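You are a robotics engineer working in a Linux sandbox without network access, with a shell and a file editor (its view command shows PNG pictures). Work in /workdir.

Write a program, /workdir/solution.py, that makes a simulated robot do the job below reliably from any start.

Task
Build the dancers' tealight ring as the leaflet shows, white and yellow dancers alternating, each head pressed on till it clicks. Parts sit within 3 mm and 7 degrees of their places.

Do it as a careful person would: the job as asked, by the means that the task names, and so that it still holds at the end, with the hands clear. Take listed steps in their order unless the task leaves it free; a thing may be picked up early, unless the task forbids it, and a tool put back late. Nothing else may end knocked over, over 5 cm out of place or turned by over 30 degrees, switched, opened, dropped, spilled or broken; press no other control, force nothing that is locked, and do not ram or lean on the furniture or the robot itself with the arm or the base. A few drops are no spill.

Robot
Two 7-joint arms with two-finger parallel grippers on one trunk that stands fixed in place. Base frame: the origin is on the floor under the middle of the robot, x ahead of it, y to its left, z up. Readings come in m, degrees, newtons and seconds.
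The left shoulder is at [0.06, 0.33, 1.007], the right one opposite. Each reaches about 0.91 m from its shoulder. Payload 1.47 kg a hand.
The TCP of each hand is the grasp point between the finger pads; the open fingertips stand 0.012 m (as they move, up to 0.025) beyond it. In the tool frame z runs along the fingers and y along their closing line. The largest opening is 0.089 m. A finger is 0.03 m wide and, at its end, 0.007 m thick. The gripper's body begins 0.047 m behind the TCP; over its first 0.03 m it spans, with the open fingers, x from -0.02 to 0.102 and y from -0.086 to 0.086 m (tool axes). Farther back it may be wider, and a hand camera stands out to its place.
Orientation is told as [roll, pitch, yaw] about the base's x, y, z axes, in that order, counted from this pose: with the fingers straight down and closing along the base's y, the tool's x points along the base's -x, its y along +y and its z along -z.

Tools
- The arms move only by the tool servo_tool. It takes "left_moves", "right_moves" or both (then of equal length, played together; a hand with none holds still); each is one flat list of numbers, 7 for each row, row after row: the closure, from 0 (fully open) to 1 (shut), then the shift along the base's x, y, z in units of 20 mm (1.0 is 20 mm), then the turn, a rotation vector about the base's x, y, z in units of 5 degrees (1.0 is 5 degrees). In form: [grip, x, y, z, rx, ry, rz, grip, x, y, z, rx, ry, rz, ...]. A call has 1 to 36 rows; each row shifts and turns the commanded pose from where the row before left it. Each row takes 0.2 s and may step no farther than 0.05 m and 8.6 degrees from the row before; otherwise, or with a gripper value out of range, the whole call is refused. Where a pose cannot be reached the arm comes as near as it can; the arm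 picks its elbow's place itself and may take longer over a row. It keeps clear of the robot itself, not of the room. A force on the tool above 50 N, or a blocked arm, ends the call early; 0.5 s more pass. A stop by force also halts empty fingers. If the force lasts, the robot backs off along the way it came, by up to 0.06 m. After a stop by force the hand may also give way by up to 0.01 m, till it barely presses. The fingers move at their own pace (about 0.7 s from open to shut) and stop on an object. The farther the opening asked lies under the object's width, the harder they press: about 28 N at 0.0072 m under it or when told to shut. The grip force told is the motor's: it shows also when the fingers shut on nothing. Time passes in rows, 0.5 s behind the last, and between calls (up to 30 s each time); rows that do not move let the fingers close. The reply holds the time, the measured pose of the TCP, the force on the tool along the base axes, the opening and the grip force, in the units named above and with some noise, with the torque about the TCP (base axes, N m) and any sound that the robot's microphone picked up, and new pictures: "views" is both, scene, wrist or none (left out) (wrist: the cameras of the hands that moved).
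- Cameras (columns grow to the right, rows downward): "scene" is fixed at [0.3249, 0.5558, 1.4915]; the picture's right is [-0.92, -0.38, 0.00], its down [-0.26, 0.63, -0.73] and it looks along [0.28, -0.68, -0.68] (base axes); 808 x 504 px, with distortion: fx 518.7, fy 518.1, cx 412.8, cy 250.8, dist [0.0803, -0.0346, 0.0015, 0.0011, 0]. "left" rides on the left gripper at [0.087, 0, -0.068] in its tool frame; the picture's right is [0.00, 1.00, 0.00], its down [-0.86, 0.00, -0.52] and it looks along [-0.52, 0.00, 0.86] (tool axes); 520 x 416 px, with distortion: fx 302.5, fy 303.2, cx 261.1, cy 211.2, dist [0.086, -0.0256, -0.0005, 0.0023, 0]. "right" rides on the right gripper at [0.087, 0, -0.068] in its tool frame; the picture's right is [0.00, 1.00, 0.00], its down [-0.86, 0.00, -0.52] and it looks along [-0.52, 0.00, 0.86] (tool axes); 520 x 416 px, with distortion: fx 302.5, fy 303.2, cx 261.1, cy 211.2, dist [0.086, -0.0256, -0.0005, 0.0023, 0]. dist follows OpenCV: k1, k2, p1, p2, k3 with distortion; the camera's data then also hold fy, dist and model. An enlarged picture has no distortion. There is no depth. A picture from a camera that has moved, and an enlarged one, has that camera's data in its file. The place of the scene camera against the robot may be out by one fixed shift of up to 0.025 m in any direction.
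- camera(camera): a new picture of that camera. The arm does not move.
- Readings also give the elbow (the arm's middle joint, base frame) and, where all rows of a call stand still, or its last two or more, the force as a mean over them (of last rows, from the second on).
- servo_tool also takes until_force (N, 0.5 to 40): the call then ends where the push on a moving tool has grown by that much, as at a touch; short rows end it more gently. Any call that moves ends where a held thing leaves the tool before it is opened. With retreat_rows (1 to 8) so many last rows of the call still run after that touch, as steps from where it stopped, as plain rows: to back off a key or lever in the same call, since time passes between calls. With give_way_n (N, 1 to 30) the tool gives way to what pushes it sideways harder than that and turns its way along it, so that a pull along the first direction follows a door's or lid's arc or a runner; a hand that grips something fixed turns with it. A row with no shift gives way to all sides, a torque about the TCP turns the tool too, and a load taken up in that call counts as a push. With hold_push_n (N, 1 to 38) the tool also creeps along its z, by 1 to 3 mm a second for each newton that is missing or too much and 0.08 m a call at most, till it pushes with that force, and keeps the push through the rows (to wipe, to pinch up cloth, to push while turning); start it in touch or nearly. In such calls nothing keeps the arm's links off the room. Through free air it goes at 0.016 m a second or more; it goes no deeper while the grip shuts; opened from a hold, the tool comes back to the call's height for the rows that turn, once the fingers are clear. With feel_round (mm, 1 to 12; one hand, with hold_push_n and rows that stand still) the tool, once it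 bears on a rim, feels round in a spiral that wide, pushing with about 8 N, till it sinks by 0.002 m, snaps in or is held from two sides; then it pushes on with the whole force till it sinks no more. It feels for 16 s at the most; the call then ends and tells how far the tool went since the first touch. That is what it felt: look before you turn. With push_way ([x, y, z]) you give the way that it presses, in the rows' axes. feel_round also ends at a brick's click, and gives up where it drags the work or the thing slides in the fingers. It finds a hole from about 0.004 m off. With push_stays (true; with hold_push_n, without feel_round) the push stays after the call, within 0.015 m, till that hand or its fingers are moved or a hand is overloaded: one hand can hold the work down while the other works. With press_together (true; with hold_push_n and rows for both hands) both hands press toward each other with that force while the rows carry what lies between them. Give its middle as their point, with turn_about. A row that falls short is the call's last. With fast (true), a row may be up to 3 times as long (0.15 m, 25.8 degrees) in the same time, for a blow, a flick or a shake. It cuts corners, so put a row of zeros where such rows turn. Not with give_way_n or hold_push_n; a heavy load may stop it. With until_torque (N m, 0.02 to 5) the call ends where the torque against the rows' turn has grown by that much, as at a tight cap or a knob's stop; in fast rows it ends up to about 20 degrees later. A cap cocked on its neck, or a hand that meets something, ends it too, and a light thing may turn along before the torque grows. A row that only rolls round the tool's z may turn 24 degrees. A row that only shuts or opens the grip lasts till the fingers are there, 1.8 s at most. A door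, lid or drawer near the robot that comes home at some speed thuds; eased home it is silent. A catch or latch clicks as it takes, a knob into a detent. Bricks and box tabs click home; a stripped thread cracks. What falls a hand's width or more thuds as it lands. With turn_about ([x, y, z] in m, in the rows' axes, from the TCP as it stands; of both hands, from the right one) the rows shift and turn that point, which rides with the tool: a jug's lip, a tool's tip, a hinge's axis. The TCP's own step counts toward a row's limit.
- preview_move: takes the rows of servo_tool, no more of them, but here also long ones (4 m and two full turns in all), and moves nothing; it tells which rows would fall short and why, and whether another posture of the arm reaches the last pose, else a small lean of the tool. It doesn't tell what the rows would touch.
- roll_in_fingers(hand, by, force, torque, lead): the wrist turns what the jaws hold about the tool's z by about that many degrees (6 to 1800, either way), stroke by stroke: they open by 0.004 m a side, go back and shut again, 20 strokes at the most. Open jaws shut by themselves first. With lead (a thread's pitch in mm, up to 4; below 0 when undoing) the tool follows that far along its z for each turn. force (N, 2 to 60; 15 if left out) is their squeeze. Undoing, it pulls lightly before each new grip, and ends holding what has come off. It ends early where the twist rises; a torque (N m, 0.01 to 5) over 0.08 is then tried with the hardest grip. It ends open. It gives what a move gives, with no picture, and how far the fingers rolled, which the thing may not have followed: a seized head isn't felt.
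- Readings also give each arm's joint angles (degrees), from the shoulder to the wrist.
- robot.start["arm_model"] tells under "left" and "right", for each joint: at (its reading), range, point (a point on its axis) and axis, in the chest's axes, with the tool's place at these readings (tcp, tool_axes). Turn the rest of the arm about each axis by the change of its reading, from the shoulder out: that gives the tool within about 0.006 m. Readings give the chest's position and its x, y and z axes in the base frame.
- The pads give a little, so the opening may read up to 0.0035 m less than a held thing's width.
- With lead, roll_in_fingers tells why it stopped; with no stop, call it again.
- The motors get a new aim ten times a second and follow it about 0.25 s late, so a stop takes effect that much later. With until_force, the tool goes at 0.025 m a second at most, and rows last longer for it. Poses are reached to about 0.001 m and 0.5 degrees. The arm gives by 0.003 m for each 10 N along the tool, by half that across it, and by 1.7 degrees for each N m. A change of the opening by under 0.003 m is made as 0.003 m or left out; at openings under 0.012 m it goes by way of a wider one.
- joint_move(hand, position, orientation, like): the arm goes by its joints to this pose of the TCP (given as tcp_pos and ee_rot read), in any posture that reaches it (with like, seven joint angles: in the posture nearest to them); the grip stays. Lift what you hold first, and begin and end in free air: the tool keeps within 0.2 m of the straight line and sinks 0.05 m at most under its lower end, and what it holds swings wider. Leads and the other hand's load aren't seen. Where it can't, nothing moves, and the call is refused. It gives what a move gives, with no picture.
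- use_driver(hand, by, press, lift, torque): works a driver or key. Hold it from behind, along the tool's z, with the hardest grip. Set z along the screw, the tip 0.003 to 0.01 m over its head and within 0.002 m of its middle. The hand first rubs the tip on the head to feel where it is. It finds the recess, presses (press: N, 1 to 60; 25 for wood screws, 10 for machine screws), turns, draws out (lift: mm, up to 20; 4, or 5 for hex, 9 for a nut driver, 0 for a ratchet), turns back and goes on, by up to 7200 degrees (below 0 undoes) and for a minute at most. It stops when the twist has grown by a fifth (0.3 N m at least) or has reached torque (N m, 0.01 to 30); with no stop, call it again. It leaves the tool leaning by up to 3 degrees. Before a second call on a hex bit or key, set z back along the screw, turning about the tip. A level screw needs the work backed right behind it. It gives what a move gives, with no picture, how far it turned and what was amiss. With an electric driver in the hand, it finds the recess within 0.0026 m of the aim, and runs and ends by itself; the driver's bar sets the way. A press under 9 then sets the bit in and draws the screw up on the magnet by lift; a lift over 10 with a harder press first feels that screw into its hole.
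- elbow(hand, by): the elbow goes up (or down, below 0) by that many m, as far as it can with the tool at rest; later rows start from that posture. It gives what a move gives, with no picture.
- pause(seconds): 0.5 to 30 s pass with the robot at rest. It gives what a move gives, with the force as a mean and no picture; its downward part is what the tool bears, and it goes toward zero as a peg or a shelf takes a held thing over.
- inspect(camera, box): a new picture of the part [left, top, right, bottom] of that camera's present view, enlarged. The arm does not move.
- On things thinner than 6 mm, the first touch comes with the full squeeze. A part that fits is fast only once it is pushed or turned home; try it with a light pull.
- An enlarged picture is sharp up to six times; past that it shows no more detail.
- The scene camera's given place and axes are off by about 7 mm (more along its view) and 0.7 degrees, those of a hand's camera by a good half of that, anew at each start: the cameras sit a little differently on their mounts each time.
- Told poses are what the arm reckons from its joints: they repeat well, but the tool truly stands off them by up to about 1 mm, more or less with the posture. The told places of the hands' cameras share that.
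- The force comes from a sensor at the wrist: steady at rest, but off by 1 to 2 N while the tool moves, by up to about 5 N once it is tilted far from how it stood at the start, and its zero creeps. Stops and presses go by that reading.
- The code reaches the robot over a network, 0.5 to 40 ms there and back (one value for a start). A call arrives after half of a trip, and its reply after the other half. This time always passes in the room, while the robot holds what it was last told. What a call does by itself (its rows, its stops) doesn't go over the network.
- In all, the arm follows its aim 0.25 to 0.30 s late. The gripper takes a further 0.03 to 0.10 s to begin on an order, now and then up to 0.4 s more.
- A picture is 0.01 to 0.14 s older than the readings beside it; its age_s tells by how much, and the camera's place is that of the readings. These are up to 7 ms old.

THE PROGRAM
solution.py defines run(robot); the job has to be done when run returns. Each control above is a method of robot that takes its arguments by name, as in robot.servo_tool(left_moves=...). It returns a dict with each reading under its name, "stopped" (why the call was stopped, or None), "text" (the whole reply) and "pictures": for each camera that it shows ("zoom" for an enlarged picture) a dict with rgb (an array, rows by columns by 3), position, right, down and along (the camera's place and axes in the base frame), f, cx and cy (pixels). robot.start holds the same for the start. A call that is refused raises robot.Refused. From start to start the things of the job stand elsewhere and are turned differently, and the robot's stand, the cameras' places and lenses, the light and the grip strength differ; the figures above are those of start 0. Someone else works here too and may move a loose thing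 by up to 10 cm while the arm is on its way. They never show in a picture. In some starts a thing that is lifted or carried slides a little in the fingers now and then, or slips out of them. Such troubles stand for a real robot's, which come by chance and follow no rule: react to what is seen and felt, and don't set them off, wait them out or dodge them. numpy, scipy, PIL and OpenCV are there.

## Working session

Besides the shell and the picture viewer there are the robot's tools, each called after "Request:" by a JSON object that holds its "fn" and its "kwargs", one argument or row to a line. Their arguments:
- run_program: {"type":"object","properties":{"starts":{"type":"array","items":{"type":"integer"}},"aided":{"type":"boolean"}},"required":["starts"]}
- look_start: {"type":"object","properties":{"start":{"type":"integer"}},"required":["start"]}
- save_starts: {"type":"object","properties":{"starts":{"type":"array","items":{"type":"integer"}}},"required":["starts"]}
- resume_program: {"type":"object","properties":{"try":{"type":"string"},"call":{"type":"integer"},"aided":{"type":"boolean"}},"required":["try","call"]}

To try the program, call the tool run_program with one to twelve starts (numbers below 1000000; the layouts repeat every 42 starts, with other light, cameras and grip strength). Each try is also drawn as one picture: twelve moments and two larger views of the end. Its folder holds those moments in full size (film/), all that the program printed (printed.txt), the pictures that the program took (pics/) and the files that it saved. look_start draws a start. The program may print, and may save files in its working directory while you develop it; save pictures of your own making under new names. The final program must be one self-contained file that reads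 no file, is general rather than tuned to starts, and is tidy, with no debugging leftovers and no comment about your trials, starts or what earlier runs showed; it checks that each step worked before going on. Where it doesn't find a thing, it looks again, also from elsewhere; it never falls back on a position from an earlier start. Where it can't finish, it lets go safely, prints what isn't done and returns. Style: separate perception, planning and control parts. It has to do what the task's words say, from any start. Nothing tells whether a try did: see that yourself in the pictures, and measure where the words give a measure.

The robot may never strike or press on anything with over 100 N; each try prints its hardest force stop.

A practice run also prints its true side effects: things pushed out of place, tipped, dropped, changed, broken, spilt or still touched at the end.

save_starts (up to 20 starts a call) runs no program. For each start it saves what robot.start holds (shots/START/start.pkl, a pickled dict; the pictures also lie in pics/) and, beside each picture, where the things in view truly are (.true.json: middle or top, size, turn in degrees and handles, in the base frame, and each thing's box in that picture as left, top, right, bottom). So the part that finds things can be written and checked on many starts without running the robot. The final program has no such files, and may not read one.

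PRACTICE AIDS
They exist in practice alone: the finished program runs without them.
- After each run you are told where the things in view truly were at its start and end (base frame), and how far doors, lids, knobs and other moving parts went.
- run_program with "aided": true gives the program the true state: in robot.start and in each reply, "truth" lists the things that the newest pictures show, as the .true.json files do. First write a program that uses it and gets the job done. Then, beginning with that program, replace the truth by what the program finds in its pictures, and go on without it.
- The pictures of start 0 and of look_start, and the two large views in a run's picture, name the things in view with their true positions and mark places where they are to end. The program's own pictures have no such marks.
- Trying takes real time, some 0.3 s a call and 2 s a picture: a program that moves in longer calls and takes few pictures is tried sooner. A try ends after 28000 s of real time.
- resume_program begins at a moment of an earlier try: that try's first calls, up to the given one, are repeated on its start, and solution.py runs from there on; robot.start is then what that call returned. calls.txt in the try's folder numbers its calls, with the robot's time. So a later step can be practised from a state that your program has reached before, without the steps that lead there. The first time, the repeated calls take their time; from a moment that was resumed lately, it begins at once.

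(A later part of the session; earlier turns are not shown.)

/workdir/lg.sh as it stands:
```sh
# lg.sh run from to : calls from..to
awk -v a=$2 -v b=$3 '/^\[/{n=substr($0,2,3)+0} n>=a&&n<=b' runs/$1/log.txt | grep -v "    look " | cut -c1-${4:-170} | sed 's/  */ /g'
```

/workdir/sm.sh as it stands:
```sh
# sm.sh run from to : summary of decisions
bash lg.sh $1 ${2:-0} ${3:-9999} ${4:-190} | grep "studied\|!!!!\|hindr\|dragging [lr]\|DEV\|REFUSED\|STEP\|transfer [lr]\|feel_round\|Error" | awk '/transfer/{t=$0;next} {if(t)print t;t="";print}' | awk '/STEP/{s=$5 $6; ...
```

Request:
{"fn": "run_program", "kwargs": {
  "starts": [101,103,128,129,130,131,133,134],
  "aided": true
}}

```text
start 101: the program ran to its end; ended at 1702 s after 975 calls; force stops 0; side effects: none; picture: runs/027_start101/film.png
truly, at the start (base frame, m): slotted disc middle [0.575, -0.007, 0.749], turned -82.0 degrees; dancer middle [0.46, 0.269, 0.791], turned -89.0 degrees; dancer middle [0.53, 0.271, 0.791], turned -89.0 degrees; dancer middle [0.6, 0.272, 0.791], turned -89.0 degrees; dancer middle [0.601, 0.182, 0.791], turned -89.0 degrees; dancer middle [0.531, 0.181, 0.791], turned -89.0 degrees; dancer middle [0.461, 0.179, 0.791], turned -89.0 degrees; brass holder middle [0.41, 0.08, 0.752], turned -26.0 degrees; battery tealight middle [0.407, -0.433, 0.763], turned 134.0 degrees; clear tube shade middle [0.62, -0.28, 0.785], turned -90.0 degrees; bead head middle [0.678, -0.195, 0.749], turned -13.0 degrees; bead head middle [0.586, -0.483, 0.749], turned 39.0 degrees; bead head middle [0.431, -0.209, 0.749], turned 49.0 degrees; bead head middle [0.392, 0.015, 0.749], turned -3.0 degrees; bead head middle [0.52, -0.28, 0.757], turned -90.0 degrees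; bead head middle [0.683, -0.382, 0.749], turned 57.0 degrees
truly, at the end (base frame, m): slotted disc middle [0.575, -0.008, 0.749], turned -82.0 degrees; dancer middle [0.635, 0.001, 0.791], turned -82.0 degrees; dancer middle [0.612, -0.056, 0.791], turned -142.0 degrees; dancer middle [0.552, -0.065, 0.791], turned -22.0 degrees; dancer middle [0.514, -0.016, 0.791], turned -82.0 degrees; dancer middle [0.537, 0.04, 0.791], turned 38.0 degrees; dancer middle [0.598, 0.049, 0.791], turned -22.0 degrees; brass holder middle [0.575, -0.008, 0.76], turned -61.0 degrees; battery tealight middle [0.575, -0.008, 0.775], turned -174.0 degrees; clear tube shade middle [0.575, -0.007, 0.795], turned -61.0 degrees; bead head middle [0.635, 0.001, 0.834], turned 142.0 degrees; bead head middle [0.431, -0.209, 0.749], turned 49.0 degrees; bead head middle [0.392, 0.015, 0.749], turned -3.0 degrees; bead head middle [0.513, -0.301, 0.758], turned 145.0 degrees; board of lamp parts middle [0.55, -0.28, 0.744], turned -90.0 degrees
Not done: 5 x head still to be fitted.
filled 10 calls 975 clock 1702.2 real 1920

start 103: the program ran to its end; ended at 1378 s after 898 calls; force stops 0; side effects: none; picture: runs/027_start103/film.png
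truly, at the start (base frame, m): slotted disc middle [0.617, 0.004, 0.749], turned -86.0 degrees; dancer middle [0.524, 0.274, 0.791], turned -86.0 degrees; dancer middle [0.594, 0.279, 0.791], turned -86.0 degrees; dancer middle [0.663, 0.284, 0.791], turned -86.0 degrees; dancer middle [0.67, 0.194, 0.791], turned -86.0 degrees; dancer middle [0.6, 0.189, 0.791], turned -86.0 degrees; dancer middle [0.53, 0.184, 0.791], turned -86.0 degrees; brass holder middle [0.46, -0.062, 0.752], turned 161.0 degrees; battery tealight middle [0.829, -0.385, 0.763], turned -58.0 degrees; clear tube shade middle [0.586, -0.453, 0.777], turned -170.0 degrees; bead head middle [0.439, -0.16, 0.749], turned 172.0 degrees; bead head middle [0.433, 0.031, 0.749], turned -41.0 degrees; bead head middle [0.445, -0.271, 0.749], turned 172.0 degrees; bead head middle [0.657, -0.401, 0.749], turned -159.0 degrees; bead head middle [0.586, -0.27, 0.757], turned -90.0 degrees; bead head middle [0.462, -0.364, 0.749], turned 127.0 degrees
truly, at the end (base frame, m): slotted disc middle [0.602, 0.013, 0.749], turned -87.0 degrees; dancer middle [0.663, 0.016, 0.791], turned 93.0 degrees; dancer middle [0.634, -0.039, 0.791], turned 33.0 degrees; dancer middle [0.574, -0.041, 0.791], turned -27.0 degrees; dancer middle [0.541, 0.01, 0.791], turned -87.0 degrees; dancer middle [0.568, 0.064, 0.791], turned 33.0 degrees; dancer middle [0.63, 0.067, 0.791], turned -27.0 degrees; brass holder middle [0.602, 0.013, 0.76], turned 149.0 degrees; battery tealight middle [0.601, 0.013, 0.775], turned -30.0 degrees; clear tube shade middle [0.602, 0.013, 0.795], turned -125.0 degrees; bead head middle [0.439, -0.16, 0.749], turned 172.0 degrees; bead head middle [0.433, 0.031, 0.749], turned -41.0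 degrees; bead head middle [0.445, -0.271, 0.749], turned 172.0 degrees; bead head middle [0.695, -0.277, 0.757], turned -152.0 degrees; bead head middle [0.586, -0.27, 0.757], turned -90.0 degrees; bead head middle [0.663, 0.016, 0.834], turned 160.0 degrees
Not done: 5 x head still to be fitted.
filled 10 calls 898 clock 1378.0 real 1494

start 128: the program ran to its end; ended at 907 s after 624 calls; force stops 0; side effects: ring head1 on the floor; picture: runs/027_start128/film.png
truly, at the start (base frame, m): slotted disc middle [0.542, 0.091, 0.749], turned -97.0 degrees; dancer middle [0.466, 0.387, 0.791], turned -97.0 degrees; dancer middle [0.536, 0.378, 0.791], turned -97.0 degrees; dancer middle [0.605, 0.369, 0.791], turned -97.0 degrees; dancer middle [0.593, 0.28, 0.791], turned -97.0 degrees; dancer middle [0.524, 0.289, 0.791], turned -97.0 degrees; dancer middle [0.455, 0.298, 0.791], turned -97.0 degrees; brass holder middle [0.485, -0.328, 0.752], turned -151.0 degrees; battery tealight middle [0.404, 0.012, 0.763], turned -62.0 degrees; clear tube shade middle [0.632, -0.371, 0.777], turned 91.0 degrees; bead head middle [0.384, -0.129, 0.749], turned -63.0 degrees; bead head middle [0.378, -0.252, 0.749], turned 12.0 degrees; bead head middle [0.722, -0.177, 0.749], turned 46.0 degrees; bead head middle [0.56, -0.263, 0.757], turned 24.0 degrees; bead head middle [0.52, -0.18, 0.757], turned -90.0 degrees; bead head middle [0.428, -0.115, 0.749], turned -91.0 degrees
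truly, at the end (base frame, m): slotted disc middle [0.543, 0.091, 0.749], turned -97.0 degrees; dancer middle [0.58, 0.14, 0.791], turned 143.0 degrees; dancer middle [0.603, 0.083, 0.791], turned 83.0 degrees; dancer middle [0.567, 0.035, 0.791], turned 23.0 degrees; dancer middle [0.519, 0.147, 0.791], turned -157.0 degrees; dancer middle [0.483, 0.099, 0.791], turned 83.0 degrees; dancer middle [0.506, 0.042, 0.791], turned 143.0 degrees; brass holder middle [0.543, 0.091, 0.76], turned -106.0 degrees; battery tealight middle [0.544, 0.091, 0.775], turned 148.0 degrees; clear tube shade middle [0.544, 0.091, 0.795], turned 136.0 degrees; bead head middle [0.384, -0.129, 0.749], turned -63.0 degrees; bead head middle [0.722, -0.177, 0.749], turned 46.0 degrees; bead head middle [0.56, -0.263, 0.757], turned 24.0 degrees; bead head middle [0.58, 0.14, 0.834], turned -37.0 degrees; bead head middle [0.428, -0.115, 0.749], turned -91.0 degrees; board of lamp parts middle [0.55, -0.18, 0.744], turned -90.0 degrees
Not done: 5 x head still to be fitted.
filled 10 calls 624 clock 907.3 real 1101

start 129: the program ran to its end; ended at 1146 s after 771 calls; force stops 0; side effects: none; picture: runs/027_start129/film.png
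truly, at the start (base frame, m): slotted disc middle [0.618, 0.009, 0.749], turned -83.0 degrees; dancer middle [0.509, 0.33, 0.791], turned -93.0 degrees; dancer middle [0.579, 0.327, 0.791], turned -93.0 degrees; dancer middle [0.649, 0.324, 0.791], turned -93.0 degrees; dancer middle [0.644, 0.234, 0.791], turned -93.0 degrees; dancer middle [0.574, 0.237, 0.791], turned -93.0 degrees; dancer middle [0.505, 0.24, 0.791], turned -93.0 degrees; brass holder middle [0.452, -0.231, 0.752], turned -137.0 degrees; battery tealight middle [0.666, -0.384, 0.763], turned 118.0 degrees; clear tube shade middle [0.682, -0.224, 0.785], turned -94.0 degrees; bead head middle [0.849, -0.256, 0.749], turned 121.0 degrees; bead head middle [0.44, -0.344, 0.749], turned 58.0 degrees; bead head middle [0.461, -0.301, 0.749], turned -132.0 degrees; bead head middle [0.457, -0.141, 0.749], turned -32.0 degrees; bead head middle [0.583, -0.218, 0.757], turned -94.0 degrees; bead head middle [0.642, -0.314, 0.757], turned -23.0 degrees
truly, at the end (base frame, m): slotted disc middle [0.605, 0.019, 0.749], turned -82.0 degrees; dancer middle [0.666, 0.027, 0.791], turned 98.0 degrees; dancer middle [0.628, 0.075, 0.791], turned 158.0 degrees; dancer middle [0.582, -0.038, 0.791], turned -22.0 degrees; dancer middle [0.643, -0.03, 0.791], turned 38.0 degrees; dancer middle [0.567, 0.066, 0.791], turned 38.0 degrees; dancer middle [0.545, 0.01, 0.791], turned -82.0 degrees; brass holder middle [0.605, 0.019, 0.76], turned -112.0 degrees; battery tealight middle [0.606, 0.018, 0.775], turned -102.0 degrees; clear tube shade middle [0.606, 0.019, 0.795], turned -64.0 degrees; bead head middle [0.666, 0.027, 0.834], turned 116.0 degrees; bead head middle [0.7, 0.105, 0.75], turned -48.0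 degrees; bead head middle [0.461, -0.301, 0.749], turned -132.0 degrees; bead head middle [0.457, -0.141, 0.749], turned -32.0 degrees; bead head middle [0.583, -0.218, 0.757], turned -94.0 degrees; bead head middle [0.642, -0.314, 0.757], turned -23.0 degrees
Not done: 5 x head still to be fitted.
filled 10 calls 771 clock 1146.2 real 1321

start 130: the program ran to its end; ended at 787 s after 534 calls; force stops 0; side effects: none; picture: runs/027_start130/film.png
truly, at the start (base frame, m): slotted disc middle [0.594, 0.033, 0.749], turned -84.0 degrees; dancer middle [0.516, 0.342, 0.791], turned -99.0 degrees; dancer middle [0.586, 0.331, 0.791], turned -99.0 degrees; dancer middle [0.655, 0.32, 0.791], turned -99.0 degrees; dancer middle [0.64, 0.231, 0.791], turned -99.0 degrees; dancer middle [0.571, 0.242, 0.791], turned -99.0 degrees; dancer middle [0.502, 0.253, 0.791], turned -99.0 degrees; brass holder middle [0.792, -0.245, 0.752], turned 90.0 degrees; battery tealight middle [0.457, -0.402, 0.763], turned 89.0 degrees; clear tube shade middle [0.761, -0.342, 0.777], turned -52.0 degrees; bead head middle [0.458, -0.062, 0.749], turned -83.0 degrees; bead head middle [0.659, -0.423, 0.749], turned 33.0 degrees; bead head middle [0.461, -0.244, 0.749], turned -155.0 degrees; bead head middle [0.44, 0.054, 0.749], turned -165.0 degrees; bead head middle [0.572, -0.241, 0.757], turned -89.0 degrees; bead head middle [0.68, -0.368, 0.749], turned -63.0 degrees
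truly, at the end (base frame, m): slotted disc middle [0.594, 0.033, 0.749], turned -84.0 degrees; dancer middle [0.655, 0.039, 0.791], turned 96.0 degrees; dancer middle [0.63, -0.017, 0.791], turned -145.0 degrees; dancer middle [0.569, -0.023, 0.791], turned 156.0 degrees; dancer middle [0.62, 0.088, 0.791], turned -24.0 degrees; dancer middle [0.559, 0.082, 0.791], turned 36.0 degrees; dancer middle [0.534, 0.027, 0.791], turned -84.0 degrees; brass holder middle [0.595, 0.033, 0.76], turned 33.0 degrees; battery tealight middle [0.595, 0.032, 0.775], turned 138.0 degrees; clear tube shade middle [0.595, 0.034, 0.795], turned -21.0 degrees; bead head middle [0.655, 0.039, 0.834], turned 15.0 degrees; bead head middle [0.659, -0.423, 0.749], turned 33.0 degrees; bead head middle [0.461, -0.244, 0.749], turned -155.0 degrees; bead head middle [0.49, 0.147, 0.75], turned 66.0 degrees; bead head middle [0.572, -0.241, 0.757], turned -89.0 degrees; bead head middle [0.68, -0.368, 0.749], turned -63.0 degrees
Not done: 5 x head still to be fitted.
filled 10 calls 534 clock 787.1 real 953

start 131: the program ran to its end; ended at 886 s after 596 calls; force stops 0; side effects: none; picture: runs/027_start131/film.png
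truly, at the start (base frame, m): slotted disc middle [0.489, 0.049, 0.749], turned -102.0 degrees; dancer middle [0.439, 0.342, 0.791], turned -103.0 degrees; dancer middle [0.507, 0.327, 0.791], turned -103.0 degrees; dancer middle [0.575, 0.312, 0.791], turned -103.0 degrees; dancer middle [0.555, 0.224, 0.791], turned -103.0 degrees; dancer middle [0.487, 0.239, 0.791], turned -103.0 degrees; dancer middle [0.419, 0.255, 0.791], turned -103.0 degrees; brass holder middle [0.352, -0.164, 0.752], turned 40.0 degrees; battery tealight middle [0.342, -0.307, 0.763], turned -59.0 degrees; clear tube shade middle [0.427, -0.399, 0.777], turned -67.0 degrees; bead head middle [0.353, 0.038, 0.749], turned 41.0 degrees; bead head middle [0.362, -0.225, 0.749], turned 168.0 degrees; bead head middle [0.63, -0.139, 0.749], turned 4.0 degrees; bead head middle [0.701, -0.212, 0.749], turned 85.0 degrees; bead head middle [0.47, -0.23, 0.757], turned -90.0 degrees; bead head middle [0.593, -0.416, 0.749], turned 153.0 degrees
truly, at the end (base frame, m): slotted disc middle [0.489, 0.049, 0.749], turned -102.0 degrees; dancer middle [0.531, 0.094, 0.791], turned -42.0 degrees; dancer middle [0.549, 0.036, 0.791], turned 78.0 degrees; dancer middle [0.507, -0.01, 0.791], turned -162.0 degrees; dancer middle [0.448, 0.004, 0.791], turned 138.0 degrees; dancer middle [0.429, 0.062, 0.791], turned 78.0 degrees; dancer middle [0.471, 0.107, 0.791], turned 18.0 degrees; brass holder middle [0.489, 0.049, 0.76], turned 130.0 degrees; battery tealight middle [0.49, 0.049, 0.775], turned -15.0 degrees; clear tube shade middle [0.49, 0.05, 0.795], turned -6.0 degrees; bead head middle [0.353, 0.038, 0.749], turned 41.0 degrees; bead head middle [0.35, -0.164, 0.75], turned 96.0 degrees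; bead head middle [0.63, -0.139, 0.749], turned 4.0 degrees; bead head middle [0.701, -0.212, 0.749], turned 85.0 degrees; bead head middle [0.531, 0.094, 0.834], turned -70.0 degrees; bead head middle [0.593, -0.416, 0.749], turned 153.0 degrees
Not done: 5 x head still to be fitted.
filled 10 calls 596 clock 885.6 real 1072

start 133: the program ran to its end; ended at 813 s after 586 calls; force stops 0; side effects: none; picture: runs/027_start133/film.png
truly, at the start (base frame, m): slotted disc middle [0.553, 0.14, 0.749], turned -97.0 degrees; dancer middle [0.473, 0.421, 0.791], turned -85.0 degrees; dancer middle [0.543, 0.428, 0.791], turned -85.0 degrees; dancer middle [0.613, 0.434, 0.791], turned -85.0 degrees; dancer middle [0.621, 0.345, 0.791], turned -85.0 degrees; dancer middle [0.552, 0.338, 0.791], turned -85.0 degrees; dancer middle [0.482, 0.331, 0.791], turned -85.0 degrees; brass holder middle [0.749, -0.158, 0.752], turned 77.0 degrees; battery tealight middle [0.399, -0.159, 0.763], turned 84.0 degrees; clear tube shade middle [0.425, -0.323, 0.777], turned 110.0 degrees; bead head middle [0.394, -0.084, 0.749], turned 172.0 degrees; bead head middle [0.408, 0.177, 0.749], turned 54.0 degrees; bead head middle [0.686, -0.308, 0.749], turned 76.0 degrees; bead head middle [0.577, -0.327, 0.749], turned 68.0 degrees; bead head middle [0.52, -0.13, 0.757], turned -90.0 degrees; bead head middle [0.609, -0.215, 0.757], turned 5.0 degrees
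truly, at the end (base frame, m): slotted disc middle [0.553, 0.14, 0.749], turned -97.0 degrees; dancer middle [0.59, 0.189, 0.791], turned 143.0 degrees; dancer middle [0.529, 0.196, 0.791], turned -157.0 degrees; dancer middle [0.577, 0.084, 0.791], turned -157.0 degrees; dancer middle [0.614, 0.133, 0.791], turned 83.0 degrees; dancer middle [0.493, 0.148, 0.791], turned -97.0 degrees; dancer middle [0.517, 0.092, 0.791], turned -37.0 degrees; brass holder middle [0.553, 0.141, 0.76], turned 102.0 degrees; battery tealight middle [0.554, 0.141, 0.775], turned 102.0 degrees; clear tube shade middle [0.554, 0.141, 0.795], turned 148.0 degrees; bead head middle [0.394, -0.084, 0.749], turned 172.0 degrees; bead head middle [0.54, 0.176, 0.767], turned 45.0 degrees; bead head middle [0.59, 0.189, 0.834], turned 130.0 degrees; bead head middle [0.577, -0.327, 0.749], turned 68.0 degrees; bead head middle [0.52, -0.13, 0.757], turned -90.0 degrees; bead head middle [0.609, -0.215, 0.757], turned 5.0 degrees
Not done: 5 x head still to be fitted.
filled 10 calls 586 clock 812.8 real 985

start 134: the program ran to its end; ended at 811 s after 573 calls; force stops 0; side effects: none; picture: runs/027_start134/film.png
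truly, at the start (base frame, m): slotted disc middle [0.537, 0.111, 0.749], turned -101.0 degrees; dancer middle [0.455, 0.434, 0.791], turned -86.0 degrees; dancer middle [0.525, 0.439, 0.791], turned -86.0 degrees; dancer middle [0.595, 0.444, 0.791], turned -86.0 degrees; dancer middle [0.602, 0.355, 0.791], turned -86.0 degrees; dancer middle [0.532, 0.349, 0.791], turned -86.0 degrees; dancer middle [0.462, 0.344, 0.791], turned -86.0 degrees; brass holder middle [0.385, 0.068, 0.752], turned -78.0 degrees; battery tealight middle [0.396, -0.03, 0.763], turned 28.0 degrees; clear tube shade middle [0.632, -0.126, 0.785], turned -91.0 degrees; bead head middle [0.401, 0.189, 0.749], turned 121.0 degrees; bead head middle [0.483, -0.248, 0.749], turned 11.0 degrees; bead head middle [0.37, -0.099, 0.749], turned -147.0 degrees; bead head middle [0.736, -0.197, 0.749], turned 135.0 degrees; bead head middle [0.532, -0.124, 0.757], turned -91.0 degrees; bead head middle [0.41, -0.21, 0.749], turned -64.0 degrees
truly, at the end (base frame, m): slotted disc middle [0.537, 0.111, 0.749], turned -101.0 degrees; dancer middle [0.577, 0.157, 0.791], turned 140.0 degrees; dancer middle [0.497, 0.065, 0.791], turned 140.0 degrees; dancer middle [0.558, 0.053, 0.791], turned -160.0 degrees; dancer middle [0.598, 0.1, 0.791], turned -100.0 degrees; dancer middle [0.478, 0.122, 0.791], turned -101.0 degrees; dancer middle [0.517, 0.168, 0.791], turned 20.0 degrees; brass holder middle [0.538, 0.111, 0.76], turned -74.0 degrees; battery tealight middle [0.537, 0.111, 0.775], turned 55.0 degrees; clear tube shade middle [0.538, 0.112, 0.795], turned -108.0 degrees; bead head middle [0.411, 0.423, 0.749], turned -51.0 degrees; bead head middle [0.483, -0.248, 0.749], turned 11.0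 degrees; bead head middle [0.37, -0.099, 0.749], turned -147.0 degrees; bead head middle [0.755, -0.206, 0.75], turned 82.0 degrees; bead head middle [0.577, 0.157, 0.834], turned -82.0 degrees; bead head middle [0.41, -0.21, 0.749], turned -64.0 degrees
Not done: 5 x head still to be fitted.
filled 10 calls 573 clock 811.0 real 994
```

```bash
cd /workdir; for s in 101 103 128 129 130 131 133 134; do echo "== $s"; grep -a '!!!!\|DEV DROP' runs/027_start$s/log.txt | grep -v "TROUBLE DEV" | cut -c1-150; done
```

```text
== 101
[ 91  134.6] DEV DROP tealight at 1.0 [ 0.5751 -0.0089  0.8849]
[212  296.9] DEV DROP white dancer at 0.48 [0.6014 0.1112 0.9169]
[268  409.2] !!!! TROUBLE the white dancer did not follow the fingertips @ fill/unblock/drag
[317  513.5] !!!! TROUBLE the white dancer did not follow the fingertips @ fill/unblock/drag
[411  667.5] DEV DROP yellow dancer at 0.19 [0.5131 0.213  0.9226]
[467  791.2] !!!! TROUBLE the yellow dancer did not follow the fingertips @ fill/unblock/drag
[516  903.4] !!!! TROUBLE the yellow dancer did not follow the fingertips @ fill/unblock/drag
[551  985.3] !!!! TROUBLE the yellow dancer is not where it was @ fill/pick/confirmed
[615 1098.3] !!!! TROUBLE the yellow dancer is not where it was @ fill/pick/confirmed
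[650 1169.6] !!!! TROUBLE the yellow dancer is not where it was @ fill/pick/confirmed
[704 1266.7] !!!! TROUBLE no loose yellow dancer is in sight @ fill/choose
[730 1310.6] !!!! TROUBLE no loose yellow dancer is in sight @ fill/choose
[756 1370.8] !!!! TROUBLE no loose yellow dancer is in sight @ fill/choose
[854 1535.8] DEV DROP head at 0.7 [ 0.6263 -0.0906  0.8921]
== 103
[ 71  108.0] !!!! TROUBLE the holder is not where it was @ fill/pick/confirmed
[142  215.2] DEV DROP tealight at 0.04 [ 0.8249 -0.3645  0.8851]
[250  398.9] DEV DROP white dancer at 0.49 [0.6219 0.1574 0.9351]
[369  575.7] !!!! TROUBLE the white dancer slipped out of the fingers @ fill/pick/rise/move/line/rows/call
[467  722.1] DEV DROP yellow dancer at 0.28 [0.5944 0.2062 0.9154]
[537  841.1] !!!! TROUBLE the yellow dancer slipped out of the fingers @ fill/_insert2/insert/travel/fly/swing/call
[843 1304.9] DEV DROP head at 0.31 [ 0.6944 -0.282   0.883 ]
== 128
[ 90  133.1] DEV DROP tealight at 0.93 [0.5324 0.0811 0.8852]
[285  423.7] DEV DROP white dancer at 0.0 [0.6043 0.3731 0.9149]
[431  628.0] DEV DROP yellow dancer at 1.0 [0.5079 0.0394 0.9144]
[553  802.9] DEV DROP head at 0.06 [ 0.4033 -0.2336  0.8953]
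== 129
[103  144.3] DEV DROP tealight at 0.12 [ 0.6755 -0.3366  0.8862]
[214  325.4] !!!! TROUBLE the tube is not where it was @ fill/pick/confirmed
[334  489.7] DEV DROP white dancer at 0.97 [ 0.5899 -0.0322  0.9157]
[454  683.3] DEV DROP yellow dancer at 0.85 [0.6306 0.1138 0.9168]
[649  964.1] DEV DROP head at 0.88 [ 0.6663 -0.0255  0.8946]
== 130
[ 88  138.9] DEV DROP holder at 0.66 [ 0.6425 -0.1498  0.8875]
[287  433.4] DEV DROP white dancer at 1.0 [ 0.5689 -0.0234  0.9152]
[329  493.2] DEV DROP yellow dancer at 0.9 [0.6249 0.104  0.9146]
[473  695.7] DEV DROP head at 0.0 [0.4386 0.0548 0.8813]
== 131
[ 64  102.5] DEV DROP holder at 0.0 [ 0.3526 -0.1643  0.8841]
[112  190.4] !!!! TROUBLE no loose holder is in sight @ fill/choose
[144  252.4] !!!! TROUBLE no loose holder is in sight @ fill/choose
[268  430.3] DEV DROP white dancer at 0.14 [0.4609 0.3134 0.9181]
[417  633.3] DEV DROP yellow dancer at 0.0 [0.482  0.474  0.9161]
[540  806.4] DEV DROP head at 0.26 [ 0.4276 -0.156   0.9094]
== 133
[ 89  130.0] DEV DROP tealight at 0.0 [ 0.3969 -0.1616  0.887 ]
[187  274.9] DEV DROP white dancer at 0.0 [0.4734 0.4231 0.9145]
[394  544.0] DEV DROP yellow dancer at 0.05 [0.6188 0.3324 0.9136]
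[518  714.7] DEV DROP head at 0.8 [0.5554 0.1835 0.8881]
== 134
[116  166.3] DEV DROP tube at 0.0 [ 0.6357 -0.1279  0.9098]
[171  275.1] !!!! TROUBLE the right hand met something @ fill/put_aside/set_down/travel/fly/swing/call
[274  405.2] DEV DROP white dancer at 0.0 [0.5306 0.3492 0.9145]
[391  560.6] DEV DROP yellow dancer at 0.0 [0.523  0.4413 0.9146]
[512  727.0] DEV DROP head at 0.05 [0.4098 0.1874 0.8835]
```

```bash
cd /workdir && bash sm.sh 027_start101 0 9999 150 | head -120
```

```text
[ 47 74.1] ==== STEP filled 0
[ 51 86.5] studied holder [0.4089 0.0801 0.7515] lean 1.0 yaw -0.8 sc 0.92 | err [-1.1 0.1 -0.5] tilt 0 yaw -26.0 
[ 51 86.5] transfer left grip [ 0. 0. 35.] pitch 0 open 0.066 [[0.409 0.08 0.775] tilt 1 cam -1 c2] [[ 0.575 -0.007 0.783] tilt 0 cam -37 c0] (0.
[ 70 108.7] . servo l 2r g1.00 d[0. 0. 0.] {'hold_push_n': 6, 'feel_round': 4} -> [ 0.5748 -0.0077 0.7826] F [-0.1 -0.1 1.1] w 0.0455 stopped i
[ 79 118.1] studied tealight [ 0.4073 -0.4329 0.7626] lean 1.0 yaw 2.2 sc 0.90 | err [ 0.3 0.1 -0.4] tilt 0 yaw 134.0 
[ 79 118.1] transfer right grip [ 0. 0. 39.] pitch 0 open 0.058 [[ 0.407 -0.433 0.779] tilt 1 cam -13 c1] [[ 0.575 -0.007 0.798] tilt 0 cam 38 c24
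[ 91 134.6] DEV DROP tealight at 1.0 [ 0.5751 -0.0089 0.8849]
[ 92 136.6] !!!! TROUBLE DEV dropped tealight @ fill/_insert2
[118 176.2] ==== STEP filled 2
[123 187.9] studied tube [ 0.6208 -0.2791 0.7852] lean 0.2 yaw -3.7 sc 0.78 | err [0.8 0.9 0.2] tilt 0 yaw -90.0 
[123 187.9] transfer right grip [ 0. 0. 68.] pitch 0 open 0.073 [[ 0.621 -0.279 0.816] tilt 0 cam 11 c0] [[ 0.575 -0.005 0.826] tilt 0 cam 38 c0] 
[145 214.3] ==== STEP filled 3
[150 220.4] studied white dancer [0.4599 0.2686 0.7911] lean 0.1 yaw 90.9 sc 0.68 | err [-0.1 -0.4 0.1] tilt 0 yaw -89.0 
[150 220.4] transfer left grip [ 0. 0. 82.] pitch 0 open 0.028 [[0.46 0.269 0.829] tilt 0 cam -89 c2] [[0.636 0.003 0.83 ] tilt 0 cam -82 c2] (0.1s
[171 244.9] ==== STEP filled 4
[175 248.8] studied white dancer [0.5316 0.1799 0.7915] lean 0.1 yaw 90.6 sc 0.69 | err [ 0.6 -1.1 0.5] tilt 0 yaw -89.0 
[175 248.8] transfer left grip [ 0. 0. 82.] pitch 0 open 0.028 [[0.532 0.18 0.83 ] tilt 0 cam -89 c2] [[0.537 0.041 0.83 ] tilt 0 cam 38 c17] (0.1s
[196 275.9] ==== STEP filled 5
[200 280.6] studied white dancer [0.6 0.2711 0.7915] lean 0.1 yaw 91.1 sc 0.68 | err [-0. -0.9 0.5] tilt 0 yaw -89.0 
[200 280.6] transfer left grip [ 0. 0. 82.] pitch 0 open 0.028 [[0.6 0.271 0.83 ] tilt 0 cam -89 c3] [[ 0.552 -0.064 0.83 ] tilt 0 cam -22 c17] (
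[212 296.9] DEV DROP white dancer at 0.48 [0.6014 0.1112 0.9169]
[213 298.0] !!!! TROUBLE DEV dropped white dancer @ fill/_insert2
[243 365.1] studied white dancer [0.5499 0.1384 0.7557] lean 79.0 yaw 54.8 sc 0.82 | err [-0.1 -0.6 0.7] tilt 79 yaw -125.0 
[247 369.1] studied white dancer [0.5499 0.1382 0.7552] lean 78.9 yaw 55.0 sc 0.81 | err [-0.1 -0.8 0.2] tilt 79 yaw -125.0 
[247 369.1] dragging left [[0.531 0.15 0.793] tilt 0 cam -45 c36] by [-0.104 -0.06 -0.011] 
[268 409.2] studied white dancer [0.4434 0.0757 0.7922] lean 0.8 yaw 98.2 sc 0.02 | err [-66.6 -10.3 43.2] tilt 86 yaw -97.0 
[268 409.2] !!!! TROUBLE the white dancer did not follow the fingertips @ fill/unblock/drag
[298 475.7] studied white dancer [0.5096 0.0857 0.7491] lean 86.0 yaw 83.5 sc 0.79 | err [-0.4 -0.3 0.1] tilt 86 yaw -97.0 
[302 480.2] studied white dancer [0.5099 0.0851 0.749 ] lean 85.9 yaw 83.2 sc 0.79 | err [-0.1 -0.9 0. ] tilt 86 yaw -97.0 
[302 480.2] dragging left [[0.485 0.092 0.784] tilt 15 cam 120 c60] by [-0.059 0.01 -0.005] 
[317 513.5] studied white dancer [0.4265 0.1134 0.821 ] lean 117.5 yaw -19.2 sc 0.17 | err [ 20.5 -49.6 30. ] tilt 0 yaw -95.0 
[317 513.5] !!!! TROUBLE the white dancer did not follow the fingertips @ fill/unblock/drag
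[347 583.1] studied white dancer [0.4987 0.0823 0.7472] lean 88.3 yaw 95.2 sc 0.80 | err [-0.3 0.3 -0.8] tilt 88 yaw -85.0 
[350 586.3] studied white dancer [0.499 0.082 0.7475] lean 88.3 yaw 95.0 sc 0.81 | err [ 0. 0. -0.5] tilt 88 yaw -85.0 
[350 586.3] transfer left grip [ 0. 24. 62.] pitch -50 open 0.058 [[0.482 0.077 0.772] tilt 39 cam -2 c66] [[0.496 0.434 0.802] tilt 50 cam 90 c45] (
[374 621.0] studied white dancer [0.4962 0.4113 0.7838] lean 0.1 yaw -0.1 sc 0.73 | err [0.2 0.3 0.8] tilt 0 yaw 0.0 
[374 621.0] transfer left grip [ 0. 0. 82.] pitch 0 open 0.028 [[0.496 0.411 0.822] tilt 0 cam -0 c1] [[ 0.553 -0.064 0.83 ] tilt 0 cam -22 c71] (0
[395 646.6] ==== STEP filled 6
[399 651.3] studied yellow dancer [0.4841 0.2458 0.7919] lean 0.1 yaw 84.8 sc 0.71 | err [ 0.1 -1.2 0.9] tilt 0 yaw -95.0 
[399 651.3] transfer left grip [ 0. 0. 82.] pitch 0 open 0.028 [[0.484 0.246 0.83 ] tilt 0 cam -95 c3] [[0.596 0.049 0.83 ] tilt 0 cam -22 c0] (0.1s
[411 667.5] DEV DROP yellow dancer at 0.19 [0.5131 0.213 0.9226]
[412 668.7] !!!! TROUBLE DEV dropped yellow dancer @ fill/_insert2
[442 740.0] studied yellow dancer [0.527 0.1682 0.7648] lean 81.8 yaw -34.2 sc 0.79 | err [-0. 0.2 -0.2] tilt 82 yaw 146.0 
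[445 743.4] studied yellow dancer [0.5272 0.1685 0.7648] lean 81.8 yaw -34.2 sc 0.77 | err [ 0.2 0.5 -0.2] tilt 82 yaw 146.0 
[445 743.4] dragging left [[0.512 0.148 0.802] tilt 45 cam 45 c79] by [-0.06 -0.104 -0.021] 
[467 791.2] studied yellow dancer [0.4673 0.0592 0.7835] lean 0.3 yaw 0.3 sc 0.02 | err [-69.7 19.2 -7.5] tilt 0 yaw 38.0 
[467 791.2] !!!! TROUBLE the yellow dancer did not follow the fingertips @ fill/unblock/drag
[497 863.0] studied yellow dancer [0.5163 0.1387 0.7644] lean 92.3 yaw 143.6 sc 0.79 | err [ 0.3 -0.3 0.4] tilt 92 yaw 143.0 
[501 870.5] studied yellow dancer [0.5164 0.1386 0.7644] lean 92.4 yaw 143.5 sc 0.81 | err [ 0.4 -0.4 0.4] tilt 92 yaw 143.0 
[501 870.5] dragging left [[0.502 0.12 0.795] tilt 30 cam 30 c70] by [ 0. 0.05 -0.002] 
[516 903.4] studied yellow dancer [0.5453 0.1631 0.8173] lean 95.2 yaw -45.4 sc 0.10 | err [ 4.3 19.1 26.3] tilt 0 yaw -96.0 
[516 903.4] !!!! TROUBLE the yellow dancer did not follow the fingertips @ fill/unblock/drag
[546 973.7] studied yellow dancer [0.4015 0.1611 0.7913] lean 0.1 yaw 82.7 sc 0.58 | err [-0.5 -0.9 0.3] tilt 0 yaw -97.0 
[546 973.7] transfer left grip [ 0. 0. 82.] pitch 0 open 0.028 [[0.402 0.161 0.83 ] tilt 0 cam -97 c8] [[0.597 0.05 0.83 ] tilt 0 cam -22 c22] (0.1
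[551 985.3] !!!! TROUBLE the yellow dancer is not where it was @ fill/pick/confirmed
[582 1052.0] studied yellow dancer [0.4015 0.1613 0.7914] lean 0.1 yaw -97.6 sc 0.58 | err [-0.5 -0.7 0.4] tilt 0 yaw -97.0 
[582 1052.0] transfer right grip [ 0. 0. 82.] pitch 0 open 0.028 [[0.402 0.161 0.83 ] tilt 0 cam 82 c61] [[0.597 0.05 0.83 ] tilt 0 cam 158 c14] (0.
[606 1085.5] ==== STEP filled 7
[611 1093.3] studied yellow dancer [0.5404 0.1433 0.7914] lean 0.2 yaw 84.2 sc 0.59 | err [-0.6 -0.7 0.4] tilt 0 yaw -96.0 
[611 1093.3] transfer left grip [ 0. 0. 82.] pitch 0 open 0.028 [[0.541 0.143 0.83 ] tilt 0 cam -96 c2] [[ 0.514 -0.016 0.83 ] tilt 0 cam -82 c2] (0
[615 1098.3] !!!! TROUBLE the yellow dancer is not where it was @ fill/pick/confirmed
[646 1165.7] studied yellow dancer [0.5403 0.1436 0.7914] lean 0.0 yaw 84.3 sc 0.60 | err [-0.7 -0.4 0.4] tilt 0 yaw -96.0 
[646 1165.7] transfer left grip [ 0. 0. 82.] pitch 0 open 0.028 [[0.54 0.144 0.83 ] tilt 0 cam -96 c2] [[ 0.515 -0.015 0.83 ] tilt 0 cam -82 c2] (0
[650 1169.6] !!!! TROUBLE the yellow dancer is not where it was @ fill/pick/confirmed
[681 1238.8] studied yellow dancer [0.5405 0.1433 0.7915] lean 0.1 yaw 84.3 sc 0.62 | err [-0.5 -0.7 0.5] tilt 0 yaw -96.0 
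[681 1238.8] transfer right grip [ 0. 0. 82.] pitch 0 open 0.028 [[0.54 0.143 0.83 ] tilt 0 cam 84 c5] [[ 0.514 -0.016 0.83 ] tilt 0 cam 98 c7] (0.
[704 1266.7] ==== STEP filled 8
[704 1266.7] !!!! TROUBLE no loose yellow dancer is in sight @ fill/choose
[730 1310.6] !!!! TROUBLE no loose yellow dancer is in sight @ fill/choose
[756 1370.8] !!!! TROUBLE no loose yellow dancer is in sight @ fill/choose
[786 1451.0] studied yellow dancer [0.4988 0.2543 0.762 ] lean 89.9 yaw 25.0 sc 0.83 | err [-0.2 -0.7 -0. ] tilt 90 yaw 25.0 
[790 1457.3] studied yellow dancer [0.4992 0.2542 0.7622] lean 90.0 yaw 25.0 sc 0.81 | err [ 0.2 -0.8 0.2] tilt 90 yaw 25.0 
[790 1457.3] transfer left grip [ 0. -23. 59.] pitch 60 open 0.072 [[0.492 0.268 0.785] tilt 30 cam 115 c50] [[0.474 0.385 0.799] tilt 60 cam 90 c43
[816 1490.0] studied yellow dancer [0.4742 0.4082 0.7833] lean 0.1 yaw -179.7 sc 0.78 | err [ 0.2 -0.8 0.3] tilt 0 yaw 0.0 
[816 1490.0] transfer left grip [ 0. 0. 82.] pitch 0 open 0.028 [[0.474 0.408 0.822] tilt 0 cam 0 c19] [[ 0.613 -0.055 0.83 ] tilt 0 cam -142 c66] (
[837 1515.1] ==== STEP filled 9
[842 1522.0] studied head [ 0.5206 -0.2793 0.7563] lean 0.4 yaw 3.5 sc 0.80 | err [ 0.6 0.7 -0.7] tilt 0 yaw -90.0 
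[842 1522.0] transfer right grip [ 0. 0. 28.] pitch 0 open 0.039 [[ 0.52 -0.279 0.775] tilt 0 cam 3 c1] [[0.635 0. 0.852] tilt 0 cam 23 c0] (0.1
[854 1535.8] DEV DROP head at 0.7 [ 0.6263 -0.0906 0.8921]
[855 1537.0] !!!! TROUBLE DEV dropped head @ fill/_insert2
[878 1573.2] studied head [ 0.5892 -0.4778 0.7551] lean 0.0 yaw 0.9 sc 0.54 | err [3.2 5.2 6.1] tilt 0 yaw 39.0 
[882 1579.0] studied head [ 0.4955 -0.2292 0.7579] lean 90.0 yaw 23.1 sc 0.68 | err [-0.5 0.8 -1.1] tilt 39 yaw -74.0 
[888 1586.1] transfer right grip [-17. 0. 24.] pitch -30 open 0.039 [[ 0.501 -0.242 0.775] tilt 60 cam 113 c39] [[ 0.537 -0.23 0.777] tilt 30 ca
[914 1617.6] studied head [ 0.5185 -0.2253 0.7566] lean 90.0 yaw 162.9 sc 0.77 | err [-0.5 0.7 -0.4] tilt 90 yaw 74.0 
[916 1622.5] transfer right grip [20. 0. 20.] pitch 55 open 0.039 [[ 0.529 -0.228 0.777] tilt 35 cam -13 c32] [[ 0.51 -0.303 0.775] tilt 55 cam 60
[940 1656.1] studied head [ 0.5145 -0.2972 0.7563] lean 90.0 yaw -22.8 sc 0.34 | err [ 1.5 3.8 -1.7] tilt 90 yaw 145.0 
[944 1662.6] studied head [ 0.5872 -0.4816 0.749 ] lean 0.1 yaw 4.1 sc 0.85 | err [1.2 1.4 0. ] tilt 0 yaw 39.0 
[944 1662.6] transfer right grip [ 0. 0. 28.] pitch 0 open 0.039 [[ 0.587 -0.482 0.768] tilt 0 cam -11 c5] [[0.636 0.002 0.852] tilt 0 cam 83 c3] (0
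[965 1688.0] ==== STEP filled 10
```

```bash
cd /workdir && bash lg.sh 027_start101 213 272 210 | grep -v "\. joint" | head -80
```

```text
[213 298.0] . servo l 2r g0.77 d[0. 0. 0.] -> [0.606 0.111 0.9558] F [-0.1 -0.1 0.1] w 0.02 thud
[213 298.0] !!!! TROUBLE DEV dropped white dancer @ fill/_insert2
[213 298.0] ==== STEP filled 5 real 395
[228 317.6] find_disc disc [ 0.5754 -0.0069 0.749 ] lean 0.0 yaw 7.7 sc 0.67 | err [0.4 0.1 0. ] tilt 0 yaw -82.0 ; leaflet [ 0.7173 -0.0511 0.8699] lean 0.0 yaw -4.0 sc 0.87 (0.4s)
[228 317.6] two_lookouts right (0.0s)
[232 324.4] follow_disc disc [ 0.5756 -0.0054 0.749 ] lean 0.0 yaw 7.7 sc 0.75 | err [0.6 1.6 0. ] tilt 0 yaw -82.0 (0.1s)
[232 324.4] seen_at_seat white dancer [0.538 0.0432 0.7913] lean 0.2 yaw -142.0 sc 0.68 | err [0. 1.2 0.3] tilt 0 yaw 38.0 (0.0s)
[232 324.4] seen_at_seat white dancer [0.538 0.0431 0.791 ] lean 0.3 yaw -142.1 sc 0.69 | err [0. 1.1 0. ] tilt 0 yaw 38.0 (0.0s)
[232 324.4] holds True (0.1s)
[232 324.4] seen_at_seat white dancer [0.6363 0.0028 0.791 ] lean 0.1 yaw 97.8 sc 0.69 | err [0.3 1.8 0. ] tilt 0 yaw -82.0 (0.0s)
[232 324.4] seen_at_seat white dancer [0.6365 0.0027 0.7907] lean 0.1 yaw 97.8 sc 0.69 | err [ 0.5 1.7 -0.3] tilt 0 yaw -82.0 (0.0s)
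[232 324.4] holds True (0.1s)
[232 324.4] seen_at_seat tube [ 0.576 -0.0047 0.7952] lean 0.1 yaw 8.6 sc 0.79 | err [-0. 1.3 0.2] tilt 0 yaw -61.0 (0.0s)
[232 324.4] seen_at_seat tube [ 0.5761 -0.0045 0.7949] lean 0.3 yaw 8.2 sc 0.79 | err [ 0.1 1.5 -0.1] tilt 0 yaw -61.0 (0.0s)
[232 324.4] holds True (0.0s)
[232 324.4] seen_at_seat white dancer [ 0.5527 -0.0622 0.7915] lean 0.1 yaw -22.3 sc 0.00 | err [-83.3 -63.2 0.5] tilt 0 yaw -82.0 (0.0s)
[232 324.4] seen_at_seat white dancer [ 0.5532 -0.0623 0.7915] lean 2.6 yaw -23.9 sc 0.00 | err [-82.8 -63.3 0.5] tilt 0 yaw -82.0 (0.0s)
[232 324.4] holds False (0.1s)
[232 324.4] seen_at_seat yellow dancer [0.6002 0.0502 0.7915] lean 0.1 yaw 159.6 sc 0.00 | err [-35.8 49.2 0.5] tilt 0 yaw -82.0 (0.0s)
[232 324.4] seen_at_seat yellow dancer [0.6004 0.0502 0.7893] lean 2.7 yaw 159.3 sc 0.00 | err [-35.6 49.2 -1.7] tilt 0 yaw -82.0 (0.0s)
[232 324.4] holds False (0.1s)
[232 324.4] seen_at_seat yellow dancer [ 0.5147 -0.0126 0.7914] lean 0.1 yaw -82.0 sc 0.00 | err [-23.3 -54.6 0.4] tilt 0 yaw 38.0 (0.0s)
[232 324.4] seen_at_seat yellow dancer [ 0.5147 -0.0121 0.7924] lean 2.5 yaw -82.3 sc 0.00 | err [-23.3 -54.1 1.4] tilt 0 yaw 38.0 (0.0s)
[232 324.4] holds False (0.1s)
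[232 324.4] seen_at_seat yellow dancer [ 0.6122 -0.0527 0.7914] lean 0.2 yaw 37.3 sc -0.00 | err [-23.8 -53.7 0.4] tilt 0 yaw -82.0 (0.0s)
[232 324.4] seen_at_seat yellow dancer [ 0.6134 -0.0535 0.7907] lean 1.8 yaw 37.8 sc -0.00 | err [-22.6 -54.5 -0.3] tilt 0 yaw -82.0 (0.0s)
[232 324.4] holds False (0.1s)
[232 324.4] seen_at_seat head [0.637 0.0025 0.8334] lean 0.0 yaw 97.9 sc 0.00 | err [-41. 197.5 84.4] tilt 0 yaw -13.0 (0.0s)
[232 324.4] seen_at_seat head [0.6375 0.0027 0.8325] lean 0.4 yaw 97.8 sc 0.00 | err [-40.5 197.7 83.5] tilt 0 yaw -13.0 (0.0s)
[232 324.4] holds False (0.0s)
[232 324.4] seen_at_seat head [0.5387 0.0422 0.8335] lean 0.0 yaw -142.3 sc -0.00 | err [146.7 27.2 84.5] tilt 0 yaw -3.0 (0.0s)
[232 324.4] seen_at_seat head [0.5382 0.0431 0.8352] lean 0.8 yaw -142.2 sc -0.00 | err [146.2 28.1 86.2] tilt 0 yaw -3.0 (0.0s)
[232 324.4] holds False (0.0s)
[239 342.8] list_loose 
 head [ 0.685 -0.381 0.748] lean 0.2 yaw 0.0 sc 0.76
 head [ 0.5858 -0.4773 0.7568] lean 0.1 yaw -0.0 sc 0.75
 yellow dancer [0.4618 0.1789 0.7914] lean 0.3 yaw 91.1 sc 0.55
 yellow dancer [0.5299 0.2704 0.7917] lean 0.0 yaw 90.9 sc 0.54
 yellow dancer [0.6019 0.1816 0.7916] lean 0.1 yaw 90.9 sc 0.52
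 head [0.3918 0.0145 0.7498] lean 0.1 yaw -0.0 sc 0.72
 head [ 0.6791 -0.1941 0.7488] lean 0.2 yaw 0.0 sc 0.72
 head [ 0.5221 -0.2791 0.7579] lean 0.3 yaw 0.0 sc 0.70
 head [ 0.4317 -0.207 0.7593] lean 0.1 yaw 0.0 sc 0.66
 head [0.5334 0.1376 0.7525] lean 0.1 yaw -0.0 sc 0.48
 head [0.5467 0.1565 0.757 ] lean 0.0 yaw -0.0 sc 0.44
 head [ 0.4573 -0.3658 0.7443] lean 0.2 yaw -0.0 sc 0.42 (0.0s)
[239 342.8] sought_fallen ['white dancer [0.5501 0.1388 0.7562] lean 78.8 yaw 54.7 sc 0.62'] (14.3s)
[239 342.8] sought_fallen [] (0.0s)
[239 342.8] two_lookouts left (0.0s)
[243 365.1] studied white dancer [0.5499 0.1384 0.7557] lean 79.0 yaw 54.8 sc 0.82 | err [-0.1 -0.6 0.7] tilt 79 yaw -125.0 (0.3s)
[243 365.1] ==== STEP filled 5 real 484
[243 365.1] two_lookouts left (0.0s)
[247 369.1] studied white dancer [0.5499 0.1382 0.7552] lean 78.9 yaw 55.0 sc 0.81 | err [-0.1 -0.8 0.2] tilt 79 yaw -125.0 (0.4s)
[247 369.1] transfer None (0.0s)
[247 369.1] dragging left [[0.531 0.15 0.793] tilt 0 cam -45 c36] by [-0.104 -0.06 -0.011] (0.1s)
[249 372.4] . servo l 2r g1.00 d[0. 0. 0.] -> [0.5311 0.1498 0.8853] F [ 0.4 -0.1 0. ] w 0.0 
[250 376.6] . servo l 5r g1.00 d[ 0. 0.1 -108.2] {'until_force': 8} -> [0.5311 0.1505 0.7994] F [0.3 0. 0.2] w 0.0 
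[251 378.7] . servo l 8r g1.00 d[0. 0. 0.] {'hold_push_n': 5} -> [0.5315 0.1502 0.7907] F [-0.3 1. 5.5] w 0.0 
[252 380.9] . servo l 8r g1.00 d[-9.4 -5.5 0. ] {'hold_push_n': 5} -> [0.5215 0.1444 0.7873] F [0.4 0.3 2.8] w 0.0 
[253 383.0] . servo l 8r g1.00 d[-9.4 -5.5 0. ] {'hold_push_n': 5} -> [0.5121 0.139 0.7835] F [0.6 0.5 3.8] w 0.0 
[254 385.2] . servo l 8r g1.00 d[-9.4 -5.5 0. ] {'hold_push_n': 5} -> [0.501 0.1323 0.7798] F [ 0.1 -0.4 1.8] w 0.0 
[255 387.3] . servo l 8r g1.00 d[-9.4 -5.5 0. ] {'hold_push_n': 5} -> [0.4924 0.1276 0.7721] F [ 0.4 -0.4 0.9] w 0.0 
[256 389.5] . servo l 8r g1.00 d[-9.4 -5.5 0. ] {'hold_push_n': 5} -> [0.4851 0.1232 0.7724] F [2.5 2. 5.2] w 0.0 
[257 391.6] . servo l 8r g1.00 d[-9.4 -5.5 0. ] {'hold_push_n': 5} -> [0.475 0.1171 0.7723] F [2.7 1.8 5.6] w 0.0 
[258 393.8] . servo l 8r g1.00 d[-9.4 -5.5 0. ] {'hold_push_n': 5} -> [0.4633 0.1104 0.7722] F [0.9 0. 4.3] w 0.0 
[259 395.9] . servo l 8r g1.00 d[-9.4 -5.5 0. ] {'hold_push_n': 5} -> [0.455 0.1053 0.7722] F [1.6 0.8 4.6] w 0.0 
[260 398.1] . servo l 8r g1.00 d[-9.4 -5.5 0. ] {'hold_push_n': 5} -> [0.4453 0.1001 0.772 ] F [2.3 2.4 5.5] w 0.0 
[261 400.3] . servo l 8r g1.00 d[-9.4 -5.5 0. ] {'hold_push_n': 5} -> [0.4349 0.0943 0.7719] F [1.9 1.1 3.7] w 0.0 
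[262 402.4] . servo l 8r g1.00 d[-9.4 -5.5 0. ] {'hold_push_n': 5} -> [0.4251 0.0886 0.7697] F [ 0.3 -0.2 0. ] w 0.0 
[263 404.0] . servo l 5r g1.00 d[ 0. 0. 18.8] -> [0.425 0.0883 0.7847] F [ 0.4 -0.3 -0.1] w 0.0 
[263 404.0] two_lookouts left (0.1s)
[264 405.8] . servo l 6r g1.00 d[ 0. 0. 120.7] -> [0.4252 0.0888 0.8849] F [ 0.4 -0.2 -0.3] w 0.0 
[268 409.2] studied white dancer [0.4434 0.0757 0.7922] lean 0.8 yaw 98.2 sc 0.02 | err [-66.6 -10.3 43.2] tilt 86 yaw -97.0 (1.9s)
[268 409.2] !!!! TROUBLE the white dancer did not follow the fingertips @ fill/unblock/drag
[268 409.2] ==== STEP filled 5 real 550
```

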